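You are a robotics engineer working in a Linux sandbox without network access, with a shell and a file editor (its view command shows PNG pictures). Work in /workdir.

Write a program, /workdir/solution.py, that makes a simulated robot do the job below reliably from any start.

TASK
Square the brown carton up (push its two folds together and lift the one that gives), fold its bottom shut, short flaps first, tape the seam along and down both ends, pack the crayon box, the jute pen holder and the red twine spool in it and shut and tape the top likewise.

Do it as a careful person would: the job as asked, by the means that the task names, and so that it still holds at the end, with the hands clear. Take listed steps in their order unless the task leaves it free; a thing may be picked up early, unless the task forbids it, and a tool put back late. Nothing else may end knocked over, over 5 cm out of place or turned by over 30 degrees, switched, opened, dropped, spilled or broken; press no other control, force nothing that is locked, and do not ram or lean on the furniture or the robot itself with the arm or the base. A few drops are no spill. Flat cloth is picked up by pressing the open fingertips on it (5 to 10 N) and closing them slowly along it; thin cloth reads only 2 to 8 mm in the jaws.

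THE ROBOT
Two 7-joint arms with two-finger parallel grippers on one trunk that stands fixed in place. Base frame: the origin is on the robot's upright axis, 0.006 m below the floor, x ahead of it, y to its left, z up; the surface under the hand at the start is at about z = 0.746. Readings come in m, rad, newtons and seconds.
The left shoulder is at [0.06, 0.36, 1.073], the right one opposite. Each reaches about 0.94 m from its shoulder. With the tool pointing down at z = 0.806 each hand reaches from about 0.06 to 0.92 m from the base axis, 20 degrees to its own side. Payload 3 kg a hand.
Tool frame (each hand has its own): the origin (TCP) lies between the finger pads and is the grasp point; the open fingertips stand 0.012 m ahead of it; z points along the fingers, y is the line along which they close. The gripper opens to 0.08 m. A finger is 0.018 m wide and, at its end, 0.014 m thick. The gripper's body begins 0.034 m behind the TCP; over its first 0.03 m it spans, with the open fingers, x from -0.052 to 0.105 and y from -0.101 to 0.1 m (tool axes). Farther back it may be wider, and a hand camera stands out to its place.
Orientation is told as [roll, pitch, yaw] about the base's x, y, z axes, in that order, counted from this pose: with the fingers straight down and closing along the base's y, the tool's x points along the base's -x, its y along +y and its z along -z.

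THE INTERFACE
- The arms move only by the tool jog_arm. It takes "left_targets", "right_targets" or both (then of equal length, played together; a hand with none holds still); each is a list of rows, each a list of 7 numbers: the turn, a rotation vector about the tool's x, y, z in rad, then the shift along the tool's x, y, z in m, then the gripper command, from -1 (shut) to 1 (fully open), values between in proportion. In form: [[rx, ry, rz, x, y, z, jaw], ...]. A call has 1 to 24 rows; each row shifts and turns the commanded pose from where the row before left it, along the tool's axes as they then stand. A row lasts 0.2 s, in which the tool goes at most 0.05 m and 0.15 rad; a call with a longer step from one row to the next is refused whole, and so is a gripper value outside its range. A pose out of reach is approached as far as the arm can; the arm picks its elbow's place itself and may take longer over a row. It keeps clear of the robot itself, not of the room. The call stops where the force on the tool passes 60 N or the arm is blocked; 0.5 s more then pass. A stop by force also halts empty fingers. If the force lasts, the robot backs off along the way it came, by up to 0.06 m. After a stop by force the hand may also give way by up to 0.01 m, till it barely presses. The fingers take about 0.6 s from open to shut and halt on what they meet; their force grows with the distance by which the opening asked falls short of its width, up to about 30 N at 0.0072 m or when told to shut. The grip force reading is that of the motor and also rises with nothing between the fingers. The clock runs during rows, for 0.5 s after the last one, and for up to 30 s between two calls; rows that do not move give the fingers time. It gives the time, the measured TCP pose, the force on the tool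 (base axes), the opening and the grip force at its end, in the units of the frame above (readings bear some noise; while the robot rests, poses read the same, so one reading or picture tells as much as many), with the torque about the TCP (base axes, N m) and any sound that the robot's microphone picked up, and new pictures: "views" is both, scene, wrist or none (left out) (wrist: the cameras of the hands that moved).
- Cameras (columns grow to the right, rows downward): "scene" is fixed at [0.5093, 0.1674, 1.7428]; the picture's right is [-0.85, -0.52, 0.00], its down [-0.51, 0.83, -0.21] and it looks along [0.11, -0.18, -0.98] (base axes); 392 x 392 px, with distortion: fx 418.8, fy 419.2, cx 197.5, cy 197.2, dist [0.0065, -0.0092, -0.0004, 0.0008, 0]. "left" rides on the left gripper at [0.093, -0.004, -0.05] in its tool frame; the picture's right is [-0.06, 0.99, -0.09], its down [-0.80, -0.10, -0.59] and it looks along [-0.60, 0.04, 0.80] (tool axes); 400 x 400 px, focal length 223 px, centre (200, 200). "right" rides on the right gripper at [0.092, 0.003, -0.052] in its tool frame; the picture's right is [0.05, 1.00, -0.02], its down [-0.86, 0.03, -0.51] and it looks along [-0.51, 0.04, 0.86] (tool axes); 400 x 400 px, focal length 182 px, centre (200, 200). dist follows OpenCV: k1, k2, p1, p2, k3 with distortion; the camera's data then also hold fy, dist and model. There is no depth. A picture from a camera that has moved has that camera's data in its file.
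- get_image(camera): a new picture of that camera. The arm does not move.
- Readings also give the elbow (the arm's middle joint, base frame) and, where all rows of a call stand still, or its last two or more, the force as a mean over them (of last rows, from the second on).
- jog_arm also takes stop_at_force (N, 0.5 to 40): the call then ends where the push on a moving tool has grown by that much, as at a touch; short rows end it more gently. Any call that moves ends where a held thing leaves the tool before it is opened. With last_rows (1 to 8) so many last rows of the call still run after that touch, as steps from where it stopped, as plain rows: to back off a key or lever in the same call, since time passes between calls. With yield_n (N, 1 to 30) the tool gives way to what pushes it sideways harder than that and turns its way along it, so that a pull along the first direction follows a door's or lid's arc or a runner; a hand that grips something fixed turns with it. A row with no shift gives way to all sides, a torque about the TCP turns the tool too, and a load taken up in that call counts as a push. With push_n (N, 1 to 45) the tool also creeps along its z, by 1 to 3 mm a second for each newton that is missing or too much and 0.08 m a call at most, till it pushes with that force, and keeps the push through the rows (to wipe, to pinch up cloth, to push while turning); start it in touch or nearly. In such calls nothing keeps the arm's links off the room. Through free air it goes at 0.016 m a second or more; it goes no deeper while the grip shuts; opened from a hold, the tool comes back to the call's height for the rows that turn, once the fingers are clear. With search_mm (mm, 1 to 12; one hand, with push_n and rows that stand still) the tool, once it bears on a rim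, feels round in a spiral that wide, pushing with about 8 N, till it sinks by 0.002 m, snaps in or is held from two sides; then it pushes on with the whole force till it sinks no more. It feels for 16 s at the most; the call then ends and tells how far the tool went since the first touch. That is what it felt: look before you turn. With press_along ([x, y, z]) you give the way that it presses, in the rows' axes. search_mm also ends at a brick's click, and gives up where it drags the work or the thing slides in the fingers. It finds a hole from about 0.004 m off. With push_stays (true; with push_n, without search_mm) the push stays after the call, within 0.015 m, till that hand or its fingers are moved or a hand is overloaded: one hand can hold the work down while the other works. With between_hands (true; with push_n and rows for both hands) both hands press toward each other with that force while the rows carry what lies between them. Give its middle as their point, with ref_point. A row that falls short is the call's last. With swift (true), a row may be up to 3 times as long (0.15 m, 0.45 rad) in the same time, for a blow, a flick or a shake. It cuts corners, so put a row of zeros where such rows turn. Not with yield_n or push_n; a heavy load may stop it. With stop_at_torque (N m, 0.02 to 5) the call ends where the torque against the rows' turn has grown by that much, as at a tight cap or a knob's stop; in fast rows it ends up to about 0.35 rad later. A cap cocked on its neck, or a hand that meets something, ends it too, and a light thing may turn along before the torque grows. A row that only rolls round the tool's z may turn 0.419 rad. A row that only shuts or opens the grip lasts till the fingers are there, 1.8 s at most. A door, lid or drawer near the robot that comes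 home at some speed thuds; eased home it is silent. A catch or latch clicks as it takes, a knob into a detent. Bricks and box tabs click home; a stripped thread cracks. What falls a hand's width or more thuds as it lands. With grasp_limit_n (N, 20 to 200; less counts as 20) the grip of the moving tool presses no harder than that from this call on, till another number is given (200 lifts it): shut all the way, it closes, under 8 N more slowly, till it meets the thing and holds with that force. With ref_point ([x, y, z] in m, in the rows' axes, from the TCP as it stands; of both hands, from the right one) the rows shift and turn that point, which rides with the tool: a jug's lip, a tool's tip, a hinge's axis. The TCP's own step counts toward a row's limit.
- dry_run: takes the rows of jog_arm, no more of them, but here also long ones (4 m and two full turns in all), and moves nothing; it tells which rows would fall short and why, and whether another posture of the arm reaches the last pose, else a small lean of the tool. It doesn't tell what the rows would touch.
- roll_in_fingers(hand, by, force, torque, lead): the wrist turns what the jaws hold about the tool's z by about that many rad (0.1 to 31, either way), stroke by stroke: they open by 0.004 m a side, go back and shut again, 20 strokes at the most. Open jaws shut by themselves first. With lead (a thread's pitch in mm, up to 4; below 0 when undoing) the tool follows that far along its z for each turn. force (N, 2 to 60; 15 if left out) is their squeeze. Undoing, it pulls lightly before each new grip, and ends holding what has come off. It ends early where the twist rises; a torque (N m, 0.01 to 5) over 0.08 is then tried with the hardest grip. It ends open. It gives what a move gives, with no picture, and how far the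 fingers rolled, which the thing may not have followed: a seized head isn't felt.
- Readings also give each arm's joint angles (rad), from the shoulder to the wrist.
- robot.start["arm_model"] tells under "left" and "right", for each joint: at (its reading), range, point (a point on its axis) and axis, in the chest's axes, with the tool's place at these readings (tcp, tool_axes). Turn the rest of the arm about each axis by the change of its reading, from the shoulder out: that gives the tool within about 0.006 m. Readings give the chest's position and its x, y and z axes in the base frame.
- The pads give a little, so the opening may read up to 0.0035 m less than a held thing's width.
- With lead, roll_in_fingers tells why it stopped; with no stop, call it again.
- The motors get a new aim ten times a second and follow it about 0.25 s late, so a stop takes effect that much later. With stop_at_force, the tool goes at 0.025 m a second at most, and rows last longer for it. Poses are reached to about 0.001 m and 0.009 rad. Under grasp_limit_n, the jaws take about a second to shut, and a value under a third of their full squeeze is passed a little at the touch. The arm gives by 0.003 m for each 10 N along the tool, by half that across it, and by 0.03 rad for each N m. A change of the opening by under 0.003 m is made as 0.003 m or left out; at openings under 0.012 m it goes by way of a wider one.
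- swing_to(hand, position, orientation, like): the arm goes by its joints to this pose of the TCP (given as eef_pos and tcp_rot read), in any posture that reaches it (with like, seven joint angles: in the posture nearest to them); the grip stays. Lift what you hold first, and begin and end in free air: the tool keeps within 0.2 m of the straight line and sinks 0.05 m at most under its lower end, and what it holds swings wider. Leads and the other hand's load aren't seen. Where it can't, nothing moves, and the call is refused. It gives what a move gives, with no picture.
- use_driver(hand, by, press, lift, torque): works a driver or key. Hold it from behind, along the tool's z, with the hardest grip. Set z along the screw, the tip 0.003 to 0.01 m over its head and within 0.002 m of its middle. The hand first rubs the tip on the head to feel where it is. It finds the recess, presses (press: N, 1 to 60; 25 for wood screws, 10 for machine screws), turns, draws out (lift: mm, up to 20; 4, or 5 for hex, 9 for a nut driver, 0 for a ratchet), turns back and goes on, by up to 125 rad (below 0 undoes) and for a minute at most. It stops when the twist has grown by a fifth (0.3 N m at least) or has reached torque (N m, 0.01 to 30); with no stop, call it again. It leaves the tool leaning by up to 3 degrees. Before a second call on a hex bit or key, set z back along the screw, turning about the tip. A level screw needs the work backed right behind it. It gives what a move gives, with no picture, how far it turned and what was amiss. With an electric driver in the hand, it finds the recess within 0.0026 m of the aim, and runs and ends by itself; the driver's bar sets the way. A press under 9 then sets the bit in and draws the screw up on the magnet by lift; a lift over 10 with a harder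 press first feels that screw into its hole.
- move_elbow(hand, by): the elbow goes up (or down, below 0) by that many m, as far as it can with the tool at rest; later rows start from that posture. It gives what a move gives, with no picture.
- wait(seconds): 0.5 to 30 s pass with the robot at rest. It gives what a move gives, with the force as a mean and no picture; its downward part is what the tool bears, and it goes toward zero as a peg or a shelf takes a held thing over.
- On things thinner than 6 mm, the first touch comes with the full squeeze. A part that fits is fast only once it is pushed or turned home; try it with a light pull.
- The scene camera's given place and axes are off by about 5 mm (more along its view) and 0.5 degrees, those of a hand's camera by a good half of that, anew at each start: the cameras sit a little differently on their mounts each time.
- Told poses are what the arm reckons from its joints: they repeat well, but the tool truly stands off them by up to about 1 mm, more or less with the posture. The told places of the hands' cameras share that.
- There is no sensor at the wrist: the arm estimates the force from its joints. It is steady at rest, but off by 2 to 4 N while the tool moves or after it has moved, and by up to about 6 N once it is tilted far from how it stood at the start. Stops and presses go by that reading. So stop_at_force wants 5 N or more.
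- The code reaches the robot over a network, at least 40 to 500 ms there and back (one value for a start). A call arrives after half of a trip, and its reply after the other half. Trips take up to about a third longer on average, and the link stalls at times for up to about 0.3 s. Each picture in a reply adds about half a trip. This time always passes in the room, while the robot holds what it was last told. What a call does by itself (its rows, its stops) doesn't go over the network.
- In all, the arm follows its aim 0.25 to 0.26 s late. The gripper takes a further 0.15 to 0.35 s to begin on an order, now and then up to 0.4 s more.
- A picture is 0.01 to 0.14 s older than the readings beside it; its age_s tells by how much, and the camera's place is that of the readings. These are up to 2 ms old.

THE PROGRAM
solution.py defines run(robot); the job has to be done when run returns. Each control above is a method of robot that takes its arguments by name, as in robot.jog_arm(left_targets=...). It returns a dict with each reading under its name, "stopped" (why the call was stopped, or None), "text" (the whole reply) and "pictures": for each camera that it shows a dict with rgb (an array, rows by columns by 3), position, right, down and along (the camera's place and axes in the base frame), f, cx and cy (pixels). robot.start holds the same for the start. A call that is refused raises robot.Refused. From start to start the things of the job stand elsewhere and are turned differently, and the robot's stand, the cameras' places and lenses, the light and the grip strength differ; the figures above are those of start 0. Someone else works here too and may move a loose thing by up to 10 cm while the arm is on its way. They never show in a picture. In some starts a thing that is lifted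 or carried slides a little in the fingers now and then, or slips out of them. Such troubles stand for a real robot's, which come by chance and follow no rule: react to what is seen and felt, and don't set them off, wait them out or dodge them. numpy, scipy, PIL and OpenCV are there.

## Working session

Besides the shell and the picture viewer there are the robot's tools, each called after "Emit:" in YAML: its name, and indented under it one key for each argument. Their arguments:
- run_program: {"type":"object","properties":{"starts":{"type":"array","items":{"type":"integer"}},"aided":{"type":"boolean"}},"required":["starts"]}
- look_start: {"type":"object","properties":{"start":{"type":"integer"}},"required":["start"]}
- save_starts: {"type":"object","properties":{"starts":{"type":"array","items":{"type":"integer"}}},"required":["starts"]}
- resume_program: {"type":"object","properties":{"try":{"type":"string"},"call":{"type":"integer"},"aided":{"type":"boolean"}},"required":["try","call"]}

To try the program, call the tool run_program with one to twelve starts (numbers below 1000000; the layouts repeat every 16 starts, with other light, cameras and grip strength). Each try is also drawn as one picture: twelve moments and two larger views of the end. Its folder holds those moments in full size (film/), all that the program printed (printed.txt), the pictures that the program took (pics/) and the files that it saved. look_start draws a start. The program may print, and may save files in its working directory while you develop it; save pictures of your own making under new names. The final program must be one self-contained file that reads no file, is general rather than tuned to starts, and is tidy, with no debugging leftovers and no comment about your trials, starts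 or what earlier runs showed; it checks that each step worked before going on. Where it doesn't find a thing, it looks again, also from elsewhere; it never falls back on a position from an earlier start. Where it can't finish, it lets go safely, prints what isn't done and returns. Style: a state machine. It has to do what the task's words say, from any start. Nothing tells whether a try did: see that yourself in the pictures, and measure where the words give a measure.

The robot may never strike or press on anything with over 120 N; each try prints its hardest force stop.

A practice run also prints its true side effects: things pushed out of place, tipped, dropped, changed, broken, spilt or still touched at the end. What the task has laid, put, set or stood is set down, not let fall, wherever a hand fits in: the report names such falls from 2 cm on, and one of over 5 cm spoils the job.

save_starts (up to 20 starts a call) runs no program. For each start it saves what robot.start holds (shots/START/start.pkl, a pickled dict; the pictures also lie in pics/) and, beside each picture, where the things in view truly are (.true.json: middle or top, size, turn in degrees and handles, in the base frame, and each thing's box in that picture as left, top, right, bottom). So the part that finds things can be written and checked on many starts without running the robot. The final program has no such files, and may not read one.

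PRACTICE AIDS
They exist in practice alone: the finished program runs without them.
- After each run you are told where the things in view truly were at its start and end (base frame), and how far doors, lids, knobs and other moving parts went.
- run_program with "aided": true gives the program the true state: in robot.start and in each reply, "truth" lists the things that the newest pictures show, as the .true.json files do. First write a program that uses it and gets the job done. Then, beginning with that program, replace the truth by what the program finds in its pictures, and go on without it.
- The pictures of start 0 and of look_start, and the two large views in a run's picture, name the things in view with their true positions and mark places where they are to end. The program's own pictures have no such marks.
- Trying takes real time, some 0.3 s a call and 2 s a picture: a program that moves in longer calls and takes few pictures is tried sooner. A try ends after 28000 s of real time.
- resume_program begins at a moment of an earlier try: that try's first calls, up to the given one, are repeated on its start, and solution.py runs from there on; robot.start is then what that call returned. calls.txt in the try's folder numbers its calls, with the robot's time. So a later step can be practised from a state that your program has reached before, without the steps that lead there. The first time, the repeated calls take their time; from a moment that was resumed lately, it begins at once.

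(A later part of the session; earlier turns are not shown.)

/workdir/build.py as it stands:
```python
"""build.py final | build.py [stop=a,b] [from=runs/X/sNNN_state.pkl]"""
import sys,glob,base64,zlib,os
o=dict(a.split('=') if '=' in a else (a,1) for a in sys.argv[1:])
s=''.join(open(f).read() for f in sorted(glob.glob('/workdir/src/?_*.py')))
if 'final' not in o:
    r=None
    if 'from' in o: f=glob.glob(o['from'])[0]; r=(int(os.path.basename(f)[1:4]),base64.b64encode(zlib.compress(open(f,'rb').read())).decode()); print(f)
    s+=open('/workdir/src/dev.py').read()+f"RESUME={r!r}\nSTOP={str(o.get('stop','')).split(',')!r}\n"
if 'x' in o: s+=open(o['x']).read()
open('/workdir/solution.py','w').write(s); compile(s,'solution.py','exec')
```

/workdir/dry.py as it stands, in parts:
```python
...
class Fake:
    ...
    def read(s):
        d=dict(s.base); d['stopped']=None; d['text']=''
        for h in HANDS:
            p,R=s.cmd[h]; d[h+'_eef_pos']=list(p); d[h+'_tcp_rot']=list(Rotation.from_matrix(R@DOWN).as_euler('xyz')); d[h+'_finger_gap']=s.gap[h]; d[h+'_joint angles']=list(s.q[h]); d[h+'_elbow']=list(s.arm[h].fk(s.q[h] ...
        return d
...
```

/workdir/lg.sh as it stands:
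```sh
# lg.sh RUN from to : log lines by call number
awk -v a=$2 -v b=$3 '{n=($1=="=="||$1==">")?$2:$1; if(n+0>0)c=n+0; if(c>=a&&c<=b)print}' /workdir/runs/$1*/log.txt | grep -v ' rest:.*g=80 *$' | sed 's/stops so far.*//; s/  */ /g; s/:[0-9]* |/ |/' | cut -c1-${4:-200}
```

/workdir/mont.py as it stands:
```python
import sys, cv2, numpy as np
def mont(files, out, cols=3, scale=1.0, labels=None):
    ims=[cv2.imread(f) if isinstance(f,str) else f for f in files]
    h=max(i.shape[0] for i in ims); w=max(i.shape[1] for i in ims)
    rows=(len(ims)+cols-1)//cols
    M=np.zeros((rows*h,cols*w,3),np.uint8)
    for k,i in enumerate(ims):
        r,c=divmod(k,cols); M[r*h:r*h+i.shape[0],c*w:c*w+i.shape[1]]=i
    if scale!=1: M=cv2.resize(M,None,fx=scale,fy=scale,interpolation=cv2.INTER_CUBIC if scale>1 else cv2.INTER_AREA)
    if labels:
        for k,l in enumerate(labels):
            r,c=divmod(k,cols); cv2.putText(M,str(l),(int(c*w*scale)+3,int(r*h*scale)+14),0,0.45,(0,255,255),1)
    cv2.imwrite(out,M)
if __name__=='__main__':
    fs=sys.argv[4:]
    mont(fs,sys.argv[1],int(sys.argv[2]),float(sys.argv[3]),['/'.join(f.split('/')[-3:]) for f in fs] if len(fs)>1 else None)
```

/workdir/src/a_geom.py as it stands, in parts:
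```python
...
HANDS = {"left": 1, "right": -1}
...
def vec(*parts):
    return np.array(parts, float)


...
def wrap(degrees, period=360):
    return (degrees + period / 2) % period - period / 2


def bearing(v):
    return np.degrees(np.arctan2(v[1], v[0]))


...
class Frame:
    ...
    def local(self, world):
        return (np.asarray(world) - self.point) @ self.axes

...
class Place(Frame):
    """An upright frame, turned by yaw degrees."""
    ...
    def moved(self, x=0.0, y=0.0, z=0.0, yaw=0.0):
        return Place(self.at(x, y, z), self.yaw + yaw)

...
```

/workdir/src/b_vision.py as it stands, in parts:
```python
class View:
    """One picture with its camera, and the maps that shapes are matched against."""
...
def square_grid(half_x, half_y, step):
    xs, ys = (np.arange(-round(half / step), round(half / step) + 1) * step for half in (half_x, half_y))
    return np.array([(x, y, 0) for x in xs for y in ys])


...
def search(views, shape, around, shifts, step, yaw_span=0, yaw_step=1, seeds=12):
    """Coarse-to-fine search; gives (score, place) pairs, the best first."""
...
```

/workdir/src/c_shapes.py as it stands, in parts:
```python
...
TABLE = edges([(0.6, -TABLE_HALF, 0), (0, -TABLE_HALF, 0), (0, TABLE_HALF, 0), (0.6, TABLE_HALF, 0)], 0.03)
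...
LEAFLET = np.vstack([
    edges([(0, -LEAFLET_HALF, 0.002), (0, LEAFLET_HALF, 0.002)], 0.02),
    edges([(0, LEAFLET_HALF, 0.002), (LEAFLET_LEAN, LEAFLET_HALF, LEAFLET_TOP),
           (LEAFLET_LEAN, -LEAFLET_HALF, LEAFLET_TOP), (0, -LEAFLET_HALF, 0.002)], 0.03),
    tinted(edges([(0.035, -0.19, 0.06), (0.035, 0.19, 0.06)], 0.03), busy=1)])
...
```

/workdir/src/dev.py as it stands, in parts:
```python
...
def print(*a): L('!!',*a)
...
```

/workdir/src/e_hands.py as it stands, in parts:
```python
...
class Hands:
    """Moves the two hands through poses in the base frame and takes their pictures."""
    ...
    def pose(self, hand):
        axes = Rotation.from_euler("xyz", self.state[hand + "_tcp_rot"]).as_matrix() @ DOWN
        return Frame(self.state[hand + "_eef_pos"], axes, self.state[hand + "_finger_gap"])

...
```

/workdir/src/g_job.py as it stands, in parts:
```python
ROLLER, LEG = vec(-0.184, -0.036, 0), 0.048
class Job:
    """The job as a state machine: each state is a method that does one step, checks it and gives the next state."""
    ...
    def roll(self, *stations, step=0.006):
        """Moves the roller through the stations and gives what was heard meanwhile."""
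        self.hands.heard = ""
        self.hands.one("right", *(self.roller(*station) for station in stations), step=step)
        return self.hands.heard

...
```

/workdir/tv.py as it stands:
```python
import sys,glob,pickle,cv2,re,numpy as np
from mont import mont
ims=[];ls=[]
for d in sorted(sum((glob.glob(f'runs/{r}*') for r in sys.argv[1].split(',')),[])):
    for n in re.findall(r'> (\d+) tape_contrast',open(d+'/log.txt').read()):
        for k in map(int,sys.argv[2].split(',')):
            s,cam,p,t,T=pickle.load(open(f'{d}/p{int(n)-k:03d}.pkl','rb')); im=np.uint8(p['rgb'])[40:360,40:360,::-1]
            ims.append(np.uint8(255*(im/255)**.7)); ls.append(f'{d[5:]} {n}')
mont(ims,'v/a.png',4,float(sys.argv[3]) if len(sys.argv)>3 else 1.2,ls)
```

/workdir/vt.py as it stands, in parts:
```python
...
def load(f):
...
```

Emit:
resume_program:
  try: "051_start18"
  call: 117

```text
start 18: the program ran to its end; ended at 309 s after 53 calls; force stops 0; side effects: carton back bottom is still touched; carton front bottom is still touched; tape gun is still touched; picture: runs/058_start18/film.png
truly, at the start (base frame, m): brown carton middle [0.585, -0.027, 0.739], turned -109.0 degrees; crayon box middle [0.727, 0.205, 0.749], turned -14.0 degrees; brown carton inside top [0.54, -0.012, 0.815], turned -109.0 degrees; jute pen holder middle [0.5, 0.183, 0.771], turned -106.0 degrees; red twine spool middle [0.597, 0.23, 0.759], turned -38.0 degrees; brown carton back wall middle [0.536, -0.169, 0.748], turned to 178.0 degrees (shut 90.0, open 0.0); brown carton back bottom flap middle [0.45, -0.14, 0.748], turned to 0.0 degrees (shut 90.0, open 0.0); brown carton back top flap middle [0.623, -0.199, 0.748], turned to 0.0 degrees (shut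 90.0, open 0.0); brown carton front bottom flap middle [0.498, 0.002, 0.739], turned to 0.0 degrees (shut 90.0, open 0.0); brown carton left wall middle [0.596, 0.006, 0.745], turned to 2.0 degrees (shut 90.0, open 0.0); brown carton left bottom flap middle [0.513, 0.034, 0.745], turned to 0.0 degrees (shut 90.0, open 0.0); brown carton front top flap middle [0.671, -0.057, 0.739], turned to 0.0 degrees (shut 90.0, open 0.0); brown carton left top flap middle [0.679, -0.022, 0.745], turned to 0.0 degrees (shut 90.0, open 0.0); red tape gun middle [0.556, -0.422, 0.766], turned -11.0 degrees
truly, at the end (base frame, m): brown carton middle [0.566, -0.081, 0.866], turned -1.0 degrees; crayon box middle [0.732, 0.28, 0.749], turned 45.0 degrees; jute pen holder middle [0.47, 0.248, 0.771], turned -106.0 degrees; red twine spool middle [0.583, 0.334, 0.759], turned -37.0 degrees; brown carton left bottom flap middle [0.498, -0.004, 0.915], turned to 90.0 degrees (shut 90.0, open 0.0); red tape gun middle [0.777, -0.012, 1.036], turned 179.0 degrees; brown carton front bottom flap middle [0.567, -0.043, 0.919], turned to 90.3 degrees (shut 90.0, open 0.0); brown carton left wall middle [0.46, -0.002, 0.866], turned to 87.4 degrees (shut 90.0, open 0.0); brown carton back bottom flap middle [0.576, 0.034, 0.919], turned to 90.3 degrees (shut 90.0, open 0.0); brown carton back wall middle [0.577, 0.072, 0.866], turned to 92.6 degrees (shut 90.0, open 0.0); brown carton right bottom flap middle [0.645, -0.005, 0.914], turned to 91.6 degrees (shut 90.0, open 0.0); brown carton left top flap middle [0.46, -0.002, 0.779], turned to 0.0 degrees (shut 90.0, open 0.0); brown carton front top flap middle [0.566, -0.081, 0.775], turned to 0.8 degrees (shut 90.0, open 0.0); brown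 carton back top flap middle [0.577, 0.072, 0.775], turned to 0.4 degrees (shut 90.0, open 0.0); brown carton right wall middle [0.683, -0.007, 0.866], turned to 87.4 degrees (shut 90.0, open 0.0); carton leaflet middle [0.928, -0.128, 0.87], turned -97.0 degrees
truly, parts that move: brown carton back wall turns from 90 (shut) to 0 (open) degrees: 178 at the start, 85.4 to 178 on the way, 92.6 at the end; brown carton back bottom flap turns from 90 (shut) to 0 (open) degrees: 0 at the start, -1.4 to 90.3 on the way, 90.3 at the end; brown carton back top flap turns from 90 (shut) to 0 (open) degrees: 0 at the start, -0.1 to 0.6 on the way, 0.4 at the end; brown carton front bottom flap turns from 90 (shut) to 0 (open) degrees: 0 at the start, -1.4 to 90.3 on the way, 90.3 at the end; brown carton left wall turns from 90 (shut) to 0 (open) degrees: 2 at the start, 2 to 94.6 on the way, 87.4 at the end; brown carton left bottom flap turns from 90 (shut) to 0 (open) degrees: 0 at the start, 0 to 165.6 on the way, 90 at the end; brown carton front top flap turns from 90 (shut) to 0 (open) degrees: 0 at the start, 0 to 1.5 on the way, 0.8 at the end; brown carton left top flap turns from 90 (shut) to 0 (open) degrees: 0 at the start, 0 to 0 on the way, 0 at the end
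```

```bash
cd /workdir && grep lay_strip: runs/058*/log.txt | sed 's/  */ /g; s/lay_strip:[0-9]* |//' | cut -c1-100
```

```text
 132  r 763,-12,1054 F=1,0,-2 g=22 T=-0.10 
 133  r 785,-13,1042 F=0,0,-3 g=22 T=-0.10 
 134  r 782,-12,1042 F=0,0,-5 g=22 T=-0.19 
 135  r 779,-12,1042 F=1,0,-5 g=22 T=-0.16 
 136  r 776,-12,1042 F=2,1,-4 g=22 T=-0.31 
 137  r 777,-12,1050 F=2,0,-4 g=22 T=-0.58 
 138  r 777,-12,1042 F=4,0,-3 g=22 T=-0.57 
 139  r 776,-12,1042 F=4,0,-3 g=22 T=-0.60 
 140  r 776,-12,1049 F=3,0,-4 g=22 T=-0.76 
 141  r 776,-12,1042 F=3,1,-2 g=22 T=-0.62 
 142  r 775,-12,1042 F=4,0,-2 g=22 T=-0.79 
 143  r 775,-12,1050 F=4,1,-3 g=22 T=-0.90 
 144  r 775,-12,1042 F=4,-1,-1 g=22 T=-0.87 
 145  r 775,-12,1042 F=4,-1,-2 g=22 T=-0.86 
 146  r 775,-12,1049 F=4,-1,-4 g=22 T=-0.99 
 147  r 774,-12,1043 F=5,-1,-2 g=22 T=-0.89 rip 
 148  r 774,-12,1042 F=4,0,-2 g=22 T=-0.91 
 149  r 774,-12,1050 F=4,0,-4 g=22 T=-0.95 
 150  r 774,-12,1042 F=4,0,-3 g=22 T=-1.01 
 151  r 773,-12,1042 F=5,1,-3 g=22 T=-1.03 
 152  r 773,-13,1049 F=4,0,-4 g=22 T=-0.90 
 153  r 772,-12,1042 F=5,0,-3 g=22 T=-0.99 
 154  r 772,-12,1042 F=5,0,-3 g=22 T=-1.00 
 155  r 772,-12,1049 F=5,0,-3 g=22 T=-1.03 
 156  r 772,-12,1042 F=5,0,-2 g=22 T=-0.96 
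 157  r 772,-12,1041 F=6,0,-2 g=22 T=-1.12 
 158  r 771,-12,1050 F=4,0,-3 g=22 T=-1.04 
 159  r 771,-12,1042 F=4,1,-1 g=22 T=-0.94 
 160  r 770,-12,1041 F=5,0,-2 g=22 T=-0.98 
 161  r 770,-12,1050 F=4,0,-4 g=22 T=-1.14 
 162  r 770,-12,1042 F=3,1,-3 g=22 T=-0.99 
 163  r 771,-12,1055 F=4,-1,-4 g=22 T=-0.91 
 164  r 770,-12,1059 F=5,0,-4 g=22 T=-1.02 rip 
 165  r 770,-12,1064 F=5,0,-3 g=22 T=-1.09 
 166  r 770,-12,1069 F=6,-1,-4 g=22 T=-1.04 
 167  r 771,-12,1075 F=5,-1,-4 g=22 T=-0.92 
 168  r 770,-12,1079 F=6,0,-4 g=22 T=-1.00 rip 
 169  r 770,-12,1084 F=6,-1,-4 g=22 T=-1.02 
```

```bash
cd /workdir && cat > x.py <<'E'
def press_roller(self,end,z,pitch,old=Job.press_roller):
    if end<0: return old(self,end,z,pitch)
    T=lambda:-self.carton.place.left @ self.hands.state["right_wrist_torque"]
    self.roll((0.132,-LEG,-35)); t0=T(); self.roll((0.128,-LEG,-35))
    for x in np.arange(0.126,0.112,-0.0007):
        if 'rip' in self.roll((x,-LEG,-35),(x,-LEG,-35),(x,-LEG,-35),(x,-LEG,-35),step=.0004): break
    while T()-t0>.3:
        x+=.0007; self.roll((x,-LEG,-35),(x,-LEG,-35),(x,-LEG,-35))
    for z in (-.04,-.03,-.02,-.01,-.005): self.roll((x,z,-35))
    return x
Job.press_roller=press_roller
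E
python3 build.py from=runs/051_start18/s117_tape.pkl x=x.py stop=tip_on_end,recover
```

```text
runs/051_start18/s117_tape.pkl
```

Emit:
resume_program:
  try: "051_start18"
  call: 117

```text
start 18: the program ran to its end; ended at 415 s after 105 calls; force stops 2, the hardest at 92 N; side effects: none; picture: runs/059_start18/film.png
truly, at the start (base frame, m): brown carton middle [0.585, -0.027, 0.739], turned -109.0 degrees; crayon box middle [0.727, 0.205, 0.749], turned -14.0 degrees; brown carton inside top [0.54, -0.012, 0.815], turned -109.0 degrees; jute pen holder middle [0.5, 0.183, 0.771], turned -106.0 degrees; red twine spool middle [0.597, 0.23, 0.759], turned -38.0 degrees; brown carton back wall middle [0.536, -0.169, 0.748], turned to 178.0 degrees (shut 90.0, open 0.0); brown carton back bottom flap middle [0.45, -0.14, 0.748], turned to 0.0 degrees (shut 90.0, open 0.0); brown carton back top flap middle [0.623, -0.199, 0.748], turned to 0.0 degrees (shut 90.0, open 0.0); brown carton front bottom flap middle [0.498, 0.002, 0.739], turned to 0.0 degrees (shut 90.0, open 0.0); brown carton left wall middle [0.596, 0.006, 0.745], turned to 2.0 degrees (shut 90.0, open 0.0); brown carton left bottom flap middle [0.513, 0.034, 0.745], turned to 0.0 degrees (shut 90.0, open 0.0); brown carton front top flap middle [0.671, -0.057, 0.739], turned to 0.0 degrees (shut 90.0, open 0.0); brown carton left top flap middle [0.679, -0.022, 0.745], turned to 0.0 degrees (shut 90.0, open 0.0); red tape gun middle [0.556, -0.422, 0.766], turned -11.0 degrees
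truly, at the end (base frame, m): brown carton middle [0.286, 0.289, 0.152], turned 100.0 degrees; crayon box middle [0.732, 0.28, 0.749], turned 45.0 degrees; jute pen holder middle [0.47, 0.248, 0.771], turned -106.0 degrees; red twine spool middle [0.583, 0.334, 0.759], turned -37.0 degrees; red tape gun middle [0.718, -0.07, 0.786], turned 154.0 degrees
truly, parts that move: brown carton back wall turns from 90 (shut) to 0 (open) degrees: 178 at the start, 92.5 to 178 on the way, 92.5 at the end; brown carton back bottom flap turns from 90 (shut) to 0 (open) degrees: 0 at the start, 0 to 90.3 on the way, 90.3 at the end; brown carton back top flap turns from 90 (shut) to 0 (open) degrees: 0 at the start, 0 to 0.5 on the way, 0.4 at the end; brown carton front bottom flap turns from 90 (shut) to 0 (open) degrees: 0 at the start, 0 to 90.3 on the way, 90.3 at the end; brown carton left wall turns from 90 (shut) to 0 (open) degrees: 2 at the start, 2 to 87.5 on the way, 87.5 at the end; brown carton left bottom flap turns from 90 (shut) to 0 (open) degrees: 0 at the start, 0 to 90.2 on the way, 90.2 at the end; brown carton front top flap turns from 90 (shut) to 0 (open) degrees: 0 at the start, 0 to 0.7 on the way, 0.7 at the end; brown carton left top flap turns from 90 (shut) to 0 (open) degrees: 0 at the start, 0 to 0 on the way, 0 at the end
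```

```bash
cd /workdir && grep -E 'lay_strip:|press_r|contrast|!!' runs/059*/log.txt | sed 's/  */ /g; s/[a-z_]*:[0-9]* |//' | cut -c1-100; python3 tv.py 059 1,0 2 && echo ok
```

```text
 132  r 763,-12,1054 F=0,0,-2 g=22 T=-0.27 
 133  r 837,-15,1004 F=1,1,-2 g=22 T=-0.41 
 134  r 833,-14,1004 F=2,1,-2 g=22 T=-0.41 
 135  r 832,-14,1004 F=2,1,-2 g=22 T=-0.47 
 136  r 831,-14,1003 F=1,0,-3 g=22 T=-0.29 
 137  r 831,-14,1003 F=1,0,-3 g=22 T=-0.29 
 138  r 830,-14,1004 F=2,0,-3 g=22 T=-0.50 
 139  r 830,-15,1004 F=3,1,-3 g=22 T=-0.68 
 140  r 830,-15,1004 F=4,1,-3 g=22 T=-0.95 rip 
 141  r 830,-15,1004 F=4,1,-3 g=22 T=-0.93 
 142  r 830,-15,1004 F=4,1,-3 g=22 T=-0.72 
 143  r 831,-14,1003 F=3,1,-3 g=22 T=-0.49 
 144  r 831,-14,1012 F=2,0,-4 g=22 T=-0.59 
 145  r 831,-14,1022 F=3,1,-4 g=22 T=-0.59 
 146  r 831,-14,1032 F=2,0,-4 g=22 T=-0.58 
 147  r 831,-14,1041 F=3,0,-3 g=22 T=-0.59 
 148  r 831,-14,1047 F=3,1,-4 g=22 T=-0.54 
 149  r 778,-12,1085 F=2,1,-2 g=22 T=-0.32 rip 
 150  r 751,-12,1107 e=2,0,3 r=2 F=6,1,3 g=22 T=-0.93 rip 
 151  r 655,-8,1115 e=3,-1,2 r=3 F=9,-1,-1 g=29 
 154  r 341,5,1064 F=2,1,-2 g=22 T=0.02 
 157  r 301,7,1061 F=0,0,-3 g=22 T=-0.05 
 158  r 298,6,1038 F=0,0,-2 g=22 T=-0.04 
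 159  r 303,6,1038 F=0,0,-2 g=22 T=0.01 
 160  r 304,6,1038 F=0,0,-3 g=22 T=0.00 
 161  r 306,6,1037 F=-1,0,-3 g=22 T=0.11 
 162  r 308,6,1038 F=0,-1,-4 g=22 T=0.10 
 163  r 310,6,1038 F=-1,0,-3 g=22 T=-0.03 
 164  r 312,6,1038 F=0,0,-4 g=22 T=-0.04 
 165  r 314,5,1037 F=-1,0,-3 g=22 T=-0.06 
 166  r 316,6,1038 F=-1,-1,-3 g=22 T=0.06 
 167  r 318,6,1037 F=-1,0,-2 g=22 T=0.05 
 168  r 320,6,1038 F=0,0,-3 g=22 T=-0.01 
 169  r 322,5,1038 F=0,0,-3 g=22 T=-0.09 
!! the roller does not meet the carton
!! tape: the right hand fell short
!! not doneTraceback (most recent call last):
  File "/workdir/tv.py", line 9, in <module>
    mont(ims,'v/a.png',4,float(sys.argv[3]) if len(sys.argv)>3 else 1.2,ls)
    ~~~~^^^^^^^^^^^^^^^^^^^^^^^^^^^^^^^^^^^^^^^^^^^^^^^^^^^^^^^^^^^^^^^^^^^
  File "/workdir/mont.py", line 4, in mont
    h=max(i.shape[0] for i in ims); w=max(i.shape[1] for i in ims)
ValueError: max() iterable argument is empty
```

```bash
cd /workdir
ls shots | tr '\n' ' '; ls shots/0 shots/0/pics; cat > mkrooms.py <<'E'
import json,glob,pickle,numpy as np,warnings
exec(''.join(open(f).read() for f in sorted(glob.glob('src/?_*.py'))))
out={}
for n in range(16):
    st=pickle.load(open(f'shots/{n}/start.pkl','rb')); T={}
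    for f in glob.glob(f'shots/{n}/pics/*.true.json'):
        t=json.load(open(f)); T.update({x['name']:x for x in (t['things'] if isinstance(t,dict) else t)})
    zt=T['brown carton']['foot_top_z'][0]; tp=lambda k:Place(vec(*T[k]['centre'][:2],zt),T[k]['yaw'])
    class R: start=st
    h=Hands(R); views=[View(st['pictures']['scene'])]+[View(st['pictures'][c],h.pose(c)) for c in HANDS]
    flat=tp('brown carton').moved(0.075,yaw=90); front=Place(flat.point,bearing(flat.point)).moved(-0.2)
    s,table=search(views,TABLE,front,square_grid(0.2,0.3,0.03),0.03,36,4,20)[0]
    leaf=tp('carton leaflet').moved(yaw=90).moved(-0.0965) if 'carton leaflet' in T else search(views,LEAFLET,table.moved(0.42),square_grid(0.18,0.36,0.024),0.024,42,7,20)[0][1]
    o=dict(flat=flat,table=table,leaflet=leaf)
    for k,nm in(('gun','red tape gun'),('spool','red twine spool'),('holder','jute pen holder'),('box','crayon box')):
        if nm in T: o[k]=tp(nm).moved(*((-0.0405,-0.0175) if k=='gun' else ()))
    out[n]={k:(p.point,p.yaw) for k,p in o.items()}
    print(n,f'{s:.2f} table {np.int32(table.point[:2]*100)}/{table.yaw:.0f}',*[f'{k[:4]}{np.int32(table.local(p.point)[:2]*100)}'+(f'/{wrap(p.yaw-table.yaw):.0f}' if k in('flat','leaflet','gun') else '') for k,p in o.items() if k!='table'])
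pickle.dump(out,open('rooms.pkl','wb'))
E
python3 mkrooms.py
```

```text
0 1 10 11 12 13 14 15 16 17 18 19 2 20 21 22 23 24 25 26 27 28 29 3 30 31 4 40 5 56 6 7 8 9 shots/0:
pics
start.pkl

shots/0/pics:
000_left.json
000_left.png
000_left.true.json
000_right.json
000_right.png
000_right.true.json
000_scene.json
000_scene.png
000_scene.true.json
0 0.26 table [40 -6]/-3 flat[18 -5]/3 leaf[46  3]/-19 gun[ 15 -29]/-54 spoo[20 37] hold[ 9 27] box[30 32]
1 0.43 table [42  3]/-2 flat[19 -8]/6 leaf[41 -3]/3 spoo[22 34] hold[ 6 25] box[32 26]
2 0.25 table [38 -2]/-5 flat[18 -6]/-14 leaf[45 -4]/-1 spoo[18 26] hold[ 9 21] box[32 25]
3 0.31 table [44  6]/7 flat[23  3]/27 leaf[ 44 -14]/6 gun[ 19 -32]/-45 spoo[19 38] hold[11 31] box[33 26]
4 0.32 table [45  2]/1 flat[16 -9]/20 leaf[45  0]/-16 gun[ 18 -43]/34 spoo[17 31] hold[ 8 20] box[27 26]
5 0.27 table [39 -2]/-3 flat[26 -7]/22 leaf[43 -6]/11 gun[ 20 -43]/43 spoo[15 38] hold[16 25] box[31 27]
6 0.37 table [34  4]/-4 flat[19 -2]/9 leaf[44 -7]/-4 gun[ 17 -32]/-32 spoo[13 35] hold[ 8 28] box[32 28]
7 0.36 table [31  4]/-5 flat[14  0]/-9 leaf[ 49 -14]/18 gun[ 19 -32]/25 spoo[18 39] hold[14 29] box[33 27]
8 0.32 table [ 31 -35]/-39 flat[18 -3]/-3 leaf[42 -2]/0 spoo[15 39] hold[14 21] box[32 28]
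9 0.36 table [31 -6]/-5 flat[19 -4]/8 leaf[42 -1]/0 gun[ 25 -38]/69 spoo[15 19] hold[20 30] box[33 33]
10 0.44 table [42  4]/6 flat[16 -3]/3 leaf[36 -1]/3 spoo[17 39] hold[14 30] box[33 28]
11 0.34 table [42  6]/4 flat[17 -3]/-5 leaf[42 -2]/0 gun[ 24 -39]/54 spoo[ 7 32] hold[19 33] box[32 22]
12 0.26 table [51  1]/5 flat[16  0]/12 leaf[42 -3]/-0 spoo[ 5 27] hold[16 40] box[31 26]
13 0.25 table [45 -6]/-5 flat[20 -2]/18 leaf[45  0]/4 gun[ 21 -36]/0 spoo[14 29] hold[23 35] box[31 29]
14 0.18 table [35  7]/3 flat[28  2]/51 leaf[47 -9]/-18 gun[ 19 -44]/53 spoo[17 33] hold[ 7 23] box[30 33]Traceback (most recent call last):
  File "/workdir/mkrooms.py", line 8, in <module>
    zt=T['brown carton']['foot_top_z'][0]; tp=lambda k:Place(vec(*T[k]['centre'][:2],zt),T[k]['yaw'])
       ~^^^^^^^^^^^^^^^^
KeyError: 'brown carton'
```

```bash
cd /workdir && python3 build.py stop=make_room,recover
```

```text
(no output)
```

Emit:
run_program:
  starts: [24,26,28,30,31]
  aided: true

```text
start 24: the program ran to its end; ended at 31 s after 13 calls; force stops 0; side effects: none; picture: runs/060_start24/film.png
truly, at the start (base frame, m): brown carton middle [0.493, -0.445, 0.733], turned -132.0 degrees; crayon box middle [0.751, -0.341, 0.742], turned -10.0 degrees; brown carton inside top [0.458, -0.413, 0.81], turned -132.0 degrees; jute pen holder middle [0.569, -0.279, 0.765], turned 153.0 degrees; red twine spool middle [0.693, -0.146, 0.753], turned 11.0 degrees; brown carton back bottom flap middle [0.324, -0.494, 0.742], turned to 0.0 degrees (shut 90.0, open 0.0); brown carton back wall middle [0.392, -0.556, 0.742], turned to 178.0 degrees (shut 90.0, open 0.0); brown carton right bottom flap middle [0.304, -0.523, 0.735], turned to -0.0 degrees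 (shut 90.0, open 0.0); brown carton right wall middle [0.368, -0.582, 0.735], turned to 2.0 degrees (shut 90.0, open 0.0); brown carton back top flap middle [0.46, -0.617, 0.742], turned to 0.0 degrees (shut 90.0, open 0.0); brown carton front bottom flap middle [0.425, -0.383, 0.733], turned to 0.0 degrees (shut 90.0, open 0.0); brown carton right top flap middle [0.433, -0.64, 0.735], turned to -0.0 degrees (shut 90.0, open 0.0); brown carton left bottom flap middle [0.451, -0.36, 0.739], turned to 0.0 degrees (shut 90.0, open 0.0); brown carton left wall middle [0.516, -0.419, 0.739], turned to 2.0 degrees (shut 90.0, open 0.0); brown carton front top flap middle [0.56, -0.506, 0.733], turned to 0.0 degrees (shut 90.0, open 0.0); brown carton left top flap middle [0.581, -0.477, 0.739], turned to 0.0 degrees (shut 90.0, open 0.0)
truly, at the end (base frame, m): crayon box middle [0.751, -0.341, 0.742], turned -10.0 degrees; brown carton inside top [0.458, -0.413, 0.81], turned -132.0 degrees; jute pen holder middle [0.569, -0.279, 0.765], turned 153.0 degrees; red twine spool middle [0.693, -0.146, 0.753], turned 11.0 degrees; brown carton back top flap middle [0.46, -0.617, 0.742], turned to 0.0 degrees (shut 90.0, open 0.0); brown carton right top flap middle [0.433, -0.64, 0.735], turned to -0.0 degrees (shut 90.0, open 0.0); carton leaflet middle [0.72, -0.707, 0.864], turned -129.0 degrees; red tape gun middle [0.284, -0.792, 0.76], turned -38.0 degrees; brown carton back wall middle [0.392, -0.556, 0.742], turned to 178.0 degrees (shut 90.0, open 0.0); brown carton right wall middle [0.368, -0.582, 0.735], turned to 2.0 degrees (shut 90.0, open 0.0); brown carton front top flap middle [0.56, -0.506, 0.733], turned to 0.0 degrees (shut 90.0, open 0.0); brown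 carton left top flap middle [0.581, -0.477, 0.739], turned to 0.0 degrees (shut 90.0, open 0.0); brown carton right bottom flap middle [0.304, -0.523, 0.735], turned to -0.0 degrees (shut 90.0, open 0.0); brown carton back bottom flap middle [0.324, -0.494, 0.742], turned to 0.0 degrees (shut 90.0, open 0.0); brown carton left wall middle [0.516, -0.419, 0.739], turned to 2.0 degrees (shut 90.0, open 0.0); brown carton front bottom flap middle [0.425, -0.383, 0.733], turned to 0.0 degrees (shut 90.0, open 0.0)
truly, parts that move: brown carton back bottom flap turns from 90 (shut) to 0 (open) degrees: 0 at the start, 0 to 0 on the way, 0 at the end; brown carton back wall turns from 90 (shut) to 0 (open) degrees: 178 at the start, 178 to 178 on the way, 178 at the end; brown carton right bottom flap turns from 90 (shut) to 0 (open) degrees: -0 at the start, -0 to -0 on the way, -0 at the end; brown carton right wall turns from 90 (shut) to 0 (open) degrees: 2 at the start, 2 to 2 on the way, 2 at the end; brown carton back top flap turns from 90 (shut) to 0 (open) degrees: 0 at the start, 0 to 0 on the way, 0 at the end; brown carton front bottom flap turns from 90 (shut) to 0 (open) degrees: 0 at the start, 0 to 0 on the way, 0 at the end; brown carton right top flap turns from 90 (shut) to 0 (open) degrees: -0 at the start, -0 to -0 on the way, -0 at the end; brown carton left bottom flap turns from 90 (shut) to 0 (open) degrees: 0 at the start, 0 to 0 on the way, 0 at the end

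start 26: the program ran to its end; ended at 29 s after 13 calls; force stops 0; side effects: none; picture: runs/060_start26/film.png
truly, at the start (base frame, m): brown carton middle [0.576, 0.106, 0.739], turned -81.0 degrees; crayon box middle [0.722, 0.371, 0.75], turned -163.0 degrees; brown carton inside top [0.529, 0.098, 0.816], turned -81.0 degrees; jute pen holder middle [0.534, 0.365, 0.775], turned -175.0 degrees; red twine spool middle [0.553, 0.463, 0.759], turned 148.0 degrees; brown carton back bottom flap middle [0.51, -0.057, 0.748], turned to 0.0 degrees (shut 90.0, open 0.0); brown carton right bottom flap middle [0.519, -0.091, 0.741], turned to -0.0 degrees (shut 90.0, open 0.0); brown carton back wall middle [0.6, -0.042, 0.748], turned to 178.0 degrees (shut 90.0, open 0.0); brown carton right wall middle [0.605, -0.077, 0.741], turned to 2.0 degrees (shut 90.0, open 0.0); brown carton front bottom flap middle [0.486, 0.091, 0.739], turned to 0.0 degrees (shut 90.0, open 0.0); brown carton left bottom flap middle [0.484, 0.126, 0.746], turned to 0.0 degrees (shut 90.0, open 0.0); brown carton back top flap middle [0.69, -0.028, 0.748], turned to 0.0 degrees (shut 90.0, open 0.0); brown carton left wall middle [0.57, 0.14, 0.746], turned to 2.0 degrees (shut 90.0, open 0.0); brown carton right top flap middle [0.692, -0.063, 0.741], turned to -0.0 degrees (shut 90.0, open 0.0); brown carton front top flap middle [0.666, 0.12, 0.739], turned to 0.0 degrees (shut 90.0, open 0.0); red tape gun middle [0.682, -0.225, 0.766], turned -29.0 degrees
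truly, at the end (base frame, m): crayon box middle [0.722, 0.371, 0.75], turned -163.0 degrees; brown carton inside top [0.529, 0.098, 0.816], turned -81.0 degrees; jute pen holder middle [0.534, 0.365, 0.775], turned -175.0 degrees; red tape gun middle [0.682, -0.225, 0.766], turned -29.0 degrees; brown carton right bottom flap middle [0.519, -0.091, 0.741], turned to -0.0 degrees (shut 90.0, open 0.0); brown carton right wall middle [0.605, -0.077, 0.741], turned to 2.0 degrees (shut 90.0, open 0.0); brown carton left bottom flap middle [0.484, 0.126, 0.746], turned to 0.0 degrees (shut 90.0, open 0.0); brown carton back bottom flap middle [0.51, -0.057, 0.748], turned to 0.0 degrees (shut 90.0, open 0.0); brown carton front bottom flap middle [0.486, 0.091, 0.739], turned to 0.0 degrees (shut 90.0, open 0.0); brown carton back wall middle [0.6, -0.042, 0.748], turned to 178.0 degrees (shut 90.0, open 0.0); brown carton left wall middle [0.57, 0.14, 0.746], turned to 2.0 degrees (shut 90.0, open 0.0); brown carton right top flap middle [0.692, -0.063, 0.741], turned to -0.0 degrees (shut 90.0, open 0.0)
truly, parts that move: brown carton back bottom flap turns from 90 (shut) to 0 (open) degrees: 0 at the start, 0 to 0 on the way, 0 at the end; brown carton right bottom flap turns from 90 (shut) to 0 (open) degrees: -0 at the start, -0 to -0 on the way, -0 at the end; brown carton back wall turns from 90 (shut) to 0 (open) degrees: 178 at the start, 178 to 178 on the way, 178 at the end; brown carton right wall turns from 90 (shut) to 0 (open) degrees: 2 at the start, 2 to 2 on the way, 2 at the end; brown carton front bottom flap turns from 90 (shut) to 0 (open) degrees: 0 at the start, 0 to 0 on the way, 0 at the end; brown carton left bottom flap turns from 90 (shut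) to 0 (open) degrees: 0 at the start, 0 to 0 on the way, 0 at the end; brown carton back top flap turns from 90 (shut) to 0 (open) degrees: 0 at the start, 0 to 0 on the way, 0 at the end; brown carton left wall turns from 90 (shut) to 0 (open) degrees: 2 at the start, 2 to 2 on the way, 2 at the end

start 28: the program ran to its end; ended at 28 s after 13 calls; force stops 0; side effects: none; picture: runs/060_start28/film.png
truly, at the start (base frame, m): brown carton middle [0.654, 0.095, 0.743], turned -73.0 degrees; crayon box middle [0.799, 0.305, 0.753], turned -97.0 degrees; brown carton inside top [0.609, 0.081, 0.819], turned -73.0 degrees; jute pen holder middle [0.647, 0.431, 0.776], turned 128.0 degrees; red twine spool middle [0.542, 0.292, 0.763], turned 97.0 degrees; brown carton back bottom flap middle [0.611, -0.075, 0.752], turned to 0.0 degrees (shut 90.0, open 0.0); brown carton front bottom flap middle [0.567, 0.068, 0.743], turned to 0.0 degrees (shut 90.0, open 0.0); brown carton left bottom flap middle [0.56, 0.103, 0.749], turned to 0.0 degrees (shut 90.0, open 0.0); brown carton right bottom flap middle [0.625, -0.108, 0.745], turned to -0.0 degrees (shut 90.0, open 0.0); brown carton back wall middle [0.698, -0.049, 0.752], turned to 178.0 degrees (shut 90.0, open 0.0); brown carton left wall middle [0.644, 0.128, 0.749], turned to 2.0 degrees (shut 90.0, open 0.0); brown carton right wall middle [0.708, -0.083, 0.745], turned to 2.0 degrees (shut 90.0, open 0.0); brown carton back top flap middle [0.785, -0.022, 0.752], turned to 0.0 degrees (shut 90.0, open 0.0); brown carton front top flap middle [0.742, 0.121, 0.743], turned to 0.0 degrees (shut 90.0, open 0.0); brown carton left top flap middle [0.728, 0.154, 0.749], turned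 to 0.0 degrees (shut 90.0, open 0.0); brown carton right top flap middle [0.792, -0.057, 0.745], turned to -0.0 degrees (shut 90.0, open 0.0)
truly, at the end (base frame, m): brown carton middle [0.654, 0.095, 0.743], turned -73.0 degrees; crayon box middle [0.799, 0.305, 0.753], turned -97.0 degrees; brown carton inside top [0.609, 0.081, 0.819], turned -73.0 degrees; jute pen holder middle [0.647, 0.431, 0.776], turned 128.0 degrees; red twine spool middle [0.542, 0.292, 0.763], turned 97.0 degrees; brown carton right bottom flap middle [0.625, -0.108, 0.745], turned to -0.0 degrees (shut 90.0, open 0.0); brown carton back bottom flap middle [0.611, -0.075, 0.752], turned to 0.0 degrees (shut 90.0, open 0.0); red tape gun middle [0.76, -0.319, 0.77], turned 12.0 degrees; brown carton right wall middle [0.708, -0.083, 0.745], turned to 2.0 degrees (shut 90.0, open 0.0); brown carton back wall middle [0.698, -0.049, 0.752], turned to 178.0 degrees (shut 90.0, open 0.0); brown carton right top flap middle [0.792, -0.057, 0.745], turned to -0.0 degrees (shut 90.0, open 0.0); brown carton back top flap middle [0.785, -0.022, 0.752], turned to 0.0 degrees (shut 90.0, open 0.0); brown carton front bottom flap middle [0.567, 0.068, 0.743], turned to 0.0 degrees (shut 90.0, open 0.0); brown carton left bottom flap middle [0.56, 0.103, 0.749], turned to 0.0 degrees (shut 90.0, open 0.0); brown carton left wall middle [0.644, 0.128, 0.749], turned to 2.0 degrees (shut 90.0, open 0.0)
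truly, parts that move: brown carton back bottom flap turns from 90 (shut) to 0 (open) degrees: 0 at the start, 0 to 0 on the way, 0 at the end; brown carton front bottom flap turns from 90 (shut) to 0 (open) degrees: 0 at the start, 0 to 0 on the way, 0 at the end; brown carton left bottom flap turns from 90 (shut) to 0 (open) degrees: 0 at the start, 0 to 0 on the way, 0 at the end; brown carton right bottom flap turns from 90 (shut) to 0 (open) degrees: -0 at the start, -0 to -0 on the way, -0 at the end; brown carton back wall turns from 90 (shut) to 0 (open) degrees: 178 at the start, 178 to 178 on the way, 178 at the end; brown carton left wall turns from 90 (shut) to 0 (open) degrees: 2 at the start, 2 to 2 on the way, 2 at the end; brown carton right wall turns from 90 (shut) to 0 (open) degrees: 2 at the start, 2 to 2 on the way, 2 at the end; brown carton back top flap turns from 90 (shut) to 0 (open) degrees: 0 at the start, 0 to 0 on the way, 0 at the end

start 30: the program ran to its end; ended at 25 s after 13 calls; force stops 0; side effects: none; picture: runs/060_start30/film.png
truly, at the start (base frame, m): brown carton middle [0.571, 0.155, 0.741], turned -36.0 degrees; crayon box middle [0.637, 0.43, 0.751], turned 94.0 degrees; brown carton inside top [0.543, 0.117, 0.818], turned -36.0 degrees; jute pen holder middle [0.413, 0.312, 0.776], turned -19.0 degrees; red twine spool middle [0.508, 0.422, 0.761], turned -61.0 degrees; brown carton left bottom flap middle [0.491, 0.105, 0.747], turned to 0.0 degrees (shut 90.0, open 0.0); brown carton front bottom flap middle [0.517, 0.081, 0.741], turned to 0.0 degrees (shut 90.0, open 0.0); brown carton left wall middle [0.542, 0.175, 0.747], turned to 2.0 degrees (shut 90.0, open 0.0); brown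 carton back bottom flap middle [0.638, -0.008, 0.75], turned to 0.0 degrees (shut 90.0, open 0.0); brown carton right bottom flap middle [0.668, -0.025, 0.744], turned to -0.0 degrees (shut 90.0, open 0.0); brown carton back wall middle [0.692, 0.066, 0.75], turned to 178.0 degrees (shut 90.0, open 0.0); brown carton left top flap middle [0.594, 0.246, 0.747], turned to 0.0 degrees (shut 90.0, open 0.0); brown carton front top flap middle [0.625, 0.228, 0.741], turned to 0.0 degrees (shut 90.0, open 0.0); brown carton back top flap middle [0.746, 0.14, 0.75], turned to 0.0 degrees (shut 90.0, open 0.0); red tape gun middle [0.578, -0.313, 0.768], turned 56.0 degrees
truly, at the end (base frame, m): brown carton middle [0.571, 0.155, 0.741], turned -36.0 degrees; crayon box middle [0.637, 0.43, 0.751], turned 94.0 degrees; brown carton inside top [0.543, 0.117, 0.818], turned -36.0 degrees; jute pen holder middle [0.413, 0.312, 0.776], turned -19.0 degrees; red twine spool middle [0.508, 0.422, 0.761], turned -61.0 degrees; brown carton left bottom flap middle [0.491, 0.105, 0.747], turned to 0.0 degrees (shut 90.0, open 0.0); brown carton front bottom flap middle [0.517, 0.081, 0.741], turned to 0.0 degrees (shut 90.0, open 0.0); brown carton back bottom flap middle [0.638, -0.008, 0.75], turned to 0.0 degrees (shut 90.0, open 0.0); brown carton left wall middle [0.542, 0.175, 0.747], turned to 2.0 degrees (shut 90.0, open 0.0); brown carton right bottom flap middle [0.668, -0.025, 0.744], turned to -0.0 degrees (shut 90.0, open 0.0); red tape gun middle [0.578, -0.313, 0.768], turned 56.0 degrees; brown carton back wall middle [0.692, 0.066, 0.75], turned to 178.0 degrees (shut 90.0, open 0.0); brown carton left top flap middle [0.594, 0.246, 0.747], turned to 0.0 degrees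 (shut 90.0, open 0.0); brown carton front top flap middle [0.625, 0.228, 0.741], turned to 0.0 degrees (shut 90.0, open 0.0); brown carton back top flap middle [0.746, 0.14, 0.75], turned to 0.0 degrees (shut 90.0, open 0.0)
truly, parts that move: brown carton left bottom flap turns from 90 (shut) to 0 (open) degrees: 0 at the start, 0 to 0 on the way, 0 at the end; brown carton front bottom flap turns from 90 (shut) to 0 (open) degrees: 0 at the start, 0 to 0 on the way, 0 at the end; brown carton left wall turns from 90 (shut) to 0 (open) degrees: 2 at the start, 2 to 2 on the way, 2 at the end; brown carton back bottom flap turns from 90 (shut) to 0 (open) degrees: 0 at the start, 0 to 0 on the way, 0 at the end; brown carton right bottom flap turns from 90 (shut) to 0 (open) degrees: -0 at the start, -0 to -0 on the way, -0 at the end; brown carton back wall turns from 90 (shut) to 0 (open) degrees: 178 at the start, 178 to 178 on the way, 178 at the end; brown carton left top flap turns from 90 (shut) to 0 (open) degrees: 0 at the start, 0 to 0 on the way, 0 at the end; brown carton front top flap turns from 90 (shut) to 0 (open) degrees: 0 at the start, 0 to 0 on the way, 0 at the end

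start 31: the program ran to its end; ended at 28 s after 13 calls; force stops 0; side effects: none; picture: runs/060_start31/film.png
truly, at the start (base frame, m): brown carton middle [0.633, 0.046, 0.734], turned -106.0 degrees; crayon box middle [0.828, 0.285, 0.743], turned 17.0 degrees; brown carton inside top [0.588, 0.059, 0.811], turned -106.0 degrees; jute pen holder middle [0.645, 0.431, 0.768], turned -83.0 degrees; red twine spool middle [0.587, 0.244, 0.754], turned 166.0 degrees; brown carton back bottom flap middle [0.505, -0.074, 0.743], turned to 0.0 degrees (shut 90.0, open 0.0); brown carton right bottom flap middle [0.499, -0.109, 0.737], turned to -0.0 degrees (shut 90.0, open 0.0); brown carton back wall middle [0.593, -0.098, 0.743], turned to 178.0 degrees (shut 90.0, open 0.0); brown carton right wall middle [0.583, -0.132, 0.737], turned to 2.0 degrees (shut 90.0, open 0.0); brown carton front bottom flap middle [0.545, 0.071, 0.734], turned to 0.0 degrees (shut 90.0, open 0.0); brown carton left bottom flap middle [0.559, 0.103, 0.741], turned to 0.0 degrees (shut 90.0, open 0.0); brown carton back top flap middle [0.681, -0.123, 0.743], turned to 0.0 degrees (shut 90.0, open 0.0); brown carton right top flap middle [0.667, -0.156, 0.737], turned to -0.0 degrees (shut 90.0, open 0.0); brown carton left wall middle [0.643, 0.08, 0.741], turned to 2.0 degrees (shut 90.0, open 0.0); brown carton front top flap middle [0.721, 0.021, 0.734], turned to 0.0 degrees (shut 90.0, open 0.0); brown carton left top flap middle [0.727, 0.056, 0.741], turned to 0.0 degrees (shut 90.0, open 0.0)
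truly, at the end (base frame, m): crayon box middle [0.828, 0.285, 0.743], turned 17.0 degrees; brown carton inside top [0.588, 0.059, 0.811], turned -106.0 degrees; red twine spool middle [0.587, 0.244, 0.754], turned 166.0 degrees; red tape gun middle [0.704, -0.287, 0.761], turned 13.0 degrees; brown carton right top flap middle [0.667, -0.156, 0.737], turned to -0.0 degrees (shut 90.0, open 0.0); brown carton right wall middle [0.583, -0.132, 0.737], turned to 2.0 degrees (shut 90.0, open 0.0); brown carton back top flap middle [0.681, -0.123, 0.743], turned to 0.0 degrees (shut 90.0, open 0.0)
truly, parts that move: brown carton back bottom flap turns from 90 (shut) to 0 (open) degrees: 0 at the start, 0 to 0 on the way, 0 at the end; brown carton right bottom flap turns from 90 (shut) to 0 (open) degrees: -0 at the start, -0 to -0 on the way, -0 at the end; brown carton back wall turns from 90 (shut) to 0 (open) degrees: 178 at the start, 178 to 178 on the way, 178 at the end; brown carton right wall turns from 90 (shut) to 0 (open) degrees: 2 at the start, 2 to 2 on the way, 2 at the end; brown carton front bottom flap turns from 90 (shut) to 0 (open) degrees: 0 at the start, 0 to 0 on the way, 0 at the end; brown carton left bottom flap turns from 90 (shut) to 0 (open) degrees: 0 at the start, 0 to 0 on the way, 0 at the end; brown carton back top flap turns from 90 (shut) to 0 (open) degrees: 0 at the start, 0 to 0 on the way, 0 at the end; brown carton right top flap turns from 90 (shut) to 0 (open) degrees: -0 at the start, -0 to -0 on the way, -0 at the end
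```

```bash
cd /workdir && for d in runs/060*; do echo "# $d"; grep -E 'find|choose|feel_table:|!!|EXC|Error' $d/log.txt | sed 's/  */ /g; s/stops so far.*//' | cut -c1-130; done
```

```text
# runs/060_start24
 > 9 find tape gun 0.43 238,-785,730/-34.6
 > 9 find twine spool 0.34 692,-146,730/-38.8
 > 9 find pen holder 0.35 565,-280,730/-38.8
 > 9 find crayon box 0.28 748,-342,730/-10.7
 11 feel_table:832 | r 480,-722,758 F=-1,2,-1 g=20 T=-0.14 gun:284,-792,760/-38 leaflet:720,-707,864/-129
 12 feel_table:833 | r 480,-723,744 e=-1,0,17 r=0 F=-2,2,0 g=20 T=-0.10 row 10 (right hand): changed by as much as was asked; the 
 13 feel_table:836 | r 480,-722,993 F=0,2,-2 g=20 T=-0.15 
 > 13 choose_work_place work 620,-105,732/-20.0 flat 441,-499,732/-42.0 table 326,-365,732/-38.8 leaflet 645,-647,732/-39.0
!! not done
# runs/060_start26
 > 9 find tape gun 0.58 638,-219,738/-28.2
 > 9 find twine spool 0.25 556,462,738/6.0
 > 9 find pen holder 0.41 535,368,738/6.0
 > 9 find crayon box 0.29 722,372,738/17.2
 11 feel_table:832 | r 545,-398,765 F=-2,0,0 g=19 T=0.03 
 12 feel_table:833 | r 545,-398,750 e=0,1,15 r=0 F=0,0,2 g=19 T=0.16 row 10 (right hand): changed by as much as was asked; the co 
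 13 feel_table:836 | r 544,-398,1000 F=0,1,0 g=19 T=0.11 
 > 13 choose_work_place work 570,10,738/0.0 flat 586,34,738/9.2 table 425,50,738/6.0 leaflet 793,77,738/9.3
!! not done
# runs/060_start28
 > 9 find tape gun 0.53 722,-342,738/12.4
 > 9 find twine spool 0.40 543,296,738/4.4
 > 9 find pen holder 0.34 647,434,738/4.4
 > 9 find crayon box 0.27 799,305,738/83.2
 11 feel_table:832 | r 578,-235,766 F=-1,0,0 g=20 T=-0.13 
 12 feel_table:833 | r 578,-236,754 e=0,-1,19 r=0 F=1,-1,0 g=20 T=-0.11 row 9 (right hand): changed by as much as was asked; the c
 13 feel_table:836 | r 578,-234,1001 F=0,-1,-1 g=20 T=-0.00 
 > 13 choose_work_place work 620,20,742/-10.0 flat 676,25,742/17.0 table 503,4,742/4.4 leaflet 930,20,742/4.4
!! not done
# runs/060_start30
 > 9 find tape gun 0.43 570,-358,738/57.5
 > 9 find twine spool 0.43 509,421,738/2.7
 > 9 find pen holder 0.46 412,311,738/2.7
 > 9 find crayon box 0.29 637,429,738/-85.5
 11 feel_table:832 | r 426,-40,765 F=-1,1,1 g=20 T=-0.13 
 12 feel_table:833 | r 426,-40,752 e=-1,0,16 r=0 F=0,0,0 g=20 T=-0.15 row 9 (right hand): changed by as much as was asked; the com
 13 feel_table:836 | r 426,-40,1000 F=1,0,-1 g=20 T=0.03 
 > 13 choose_work_place work 575,-5,739/0.0 flat 633,107,739/53.8 table 348,52,739/2.7 leaflet 834,-1,739/-16.2
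!! not done
# runs/060_start31
 > 9 find tape gun 0.61 672,-315,726/13.4
 > 9 find twine spool 0.45 588,246,726/-0.7
 > 9 find pen holder 0.19 644,432,726/-0.7
 > 9 find crayon box 0.23 828,289,726/15.3
 11 feel_table:832 | r 612,-490,752 F=1,-1,0 g=20 T=-0.04 
 12 feel_table:833 | r 612,-490,744 e=0,0,21 r=0 F=1,0,0 g=20 T=-0.08 row 7 (right hand): changed by as much as was asked; the com
 13 feel_table:836 | r 612,-490,988 F=0,0,-1 g=20 T=0.08 
 > 13 choose_work_place work 590,0,732/-5.0 flat 615,-24,732/-15.2 table 465,3,732/-0.7 leaflet 957,-28,732/-15.3
!! not done
```

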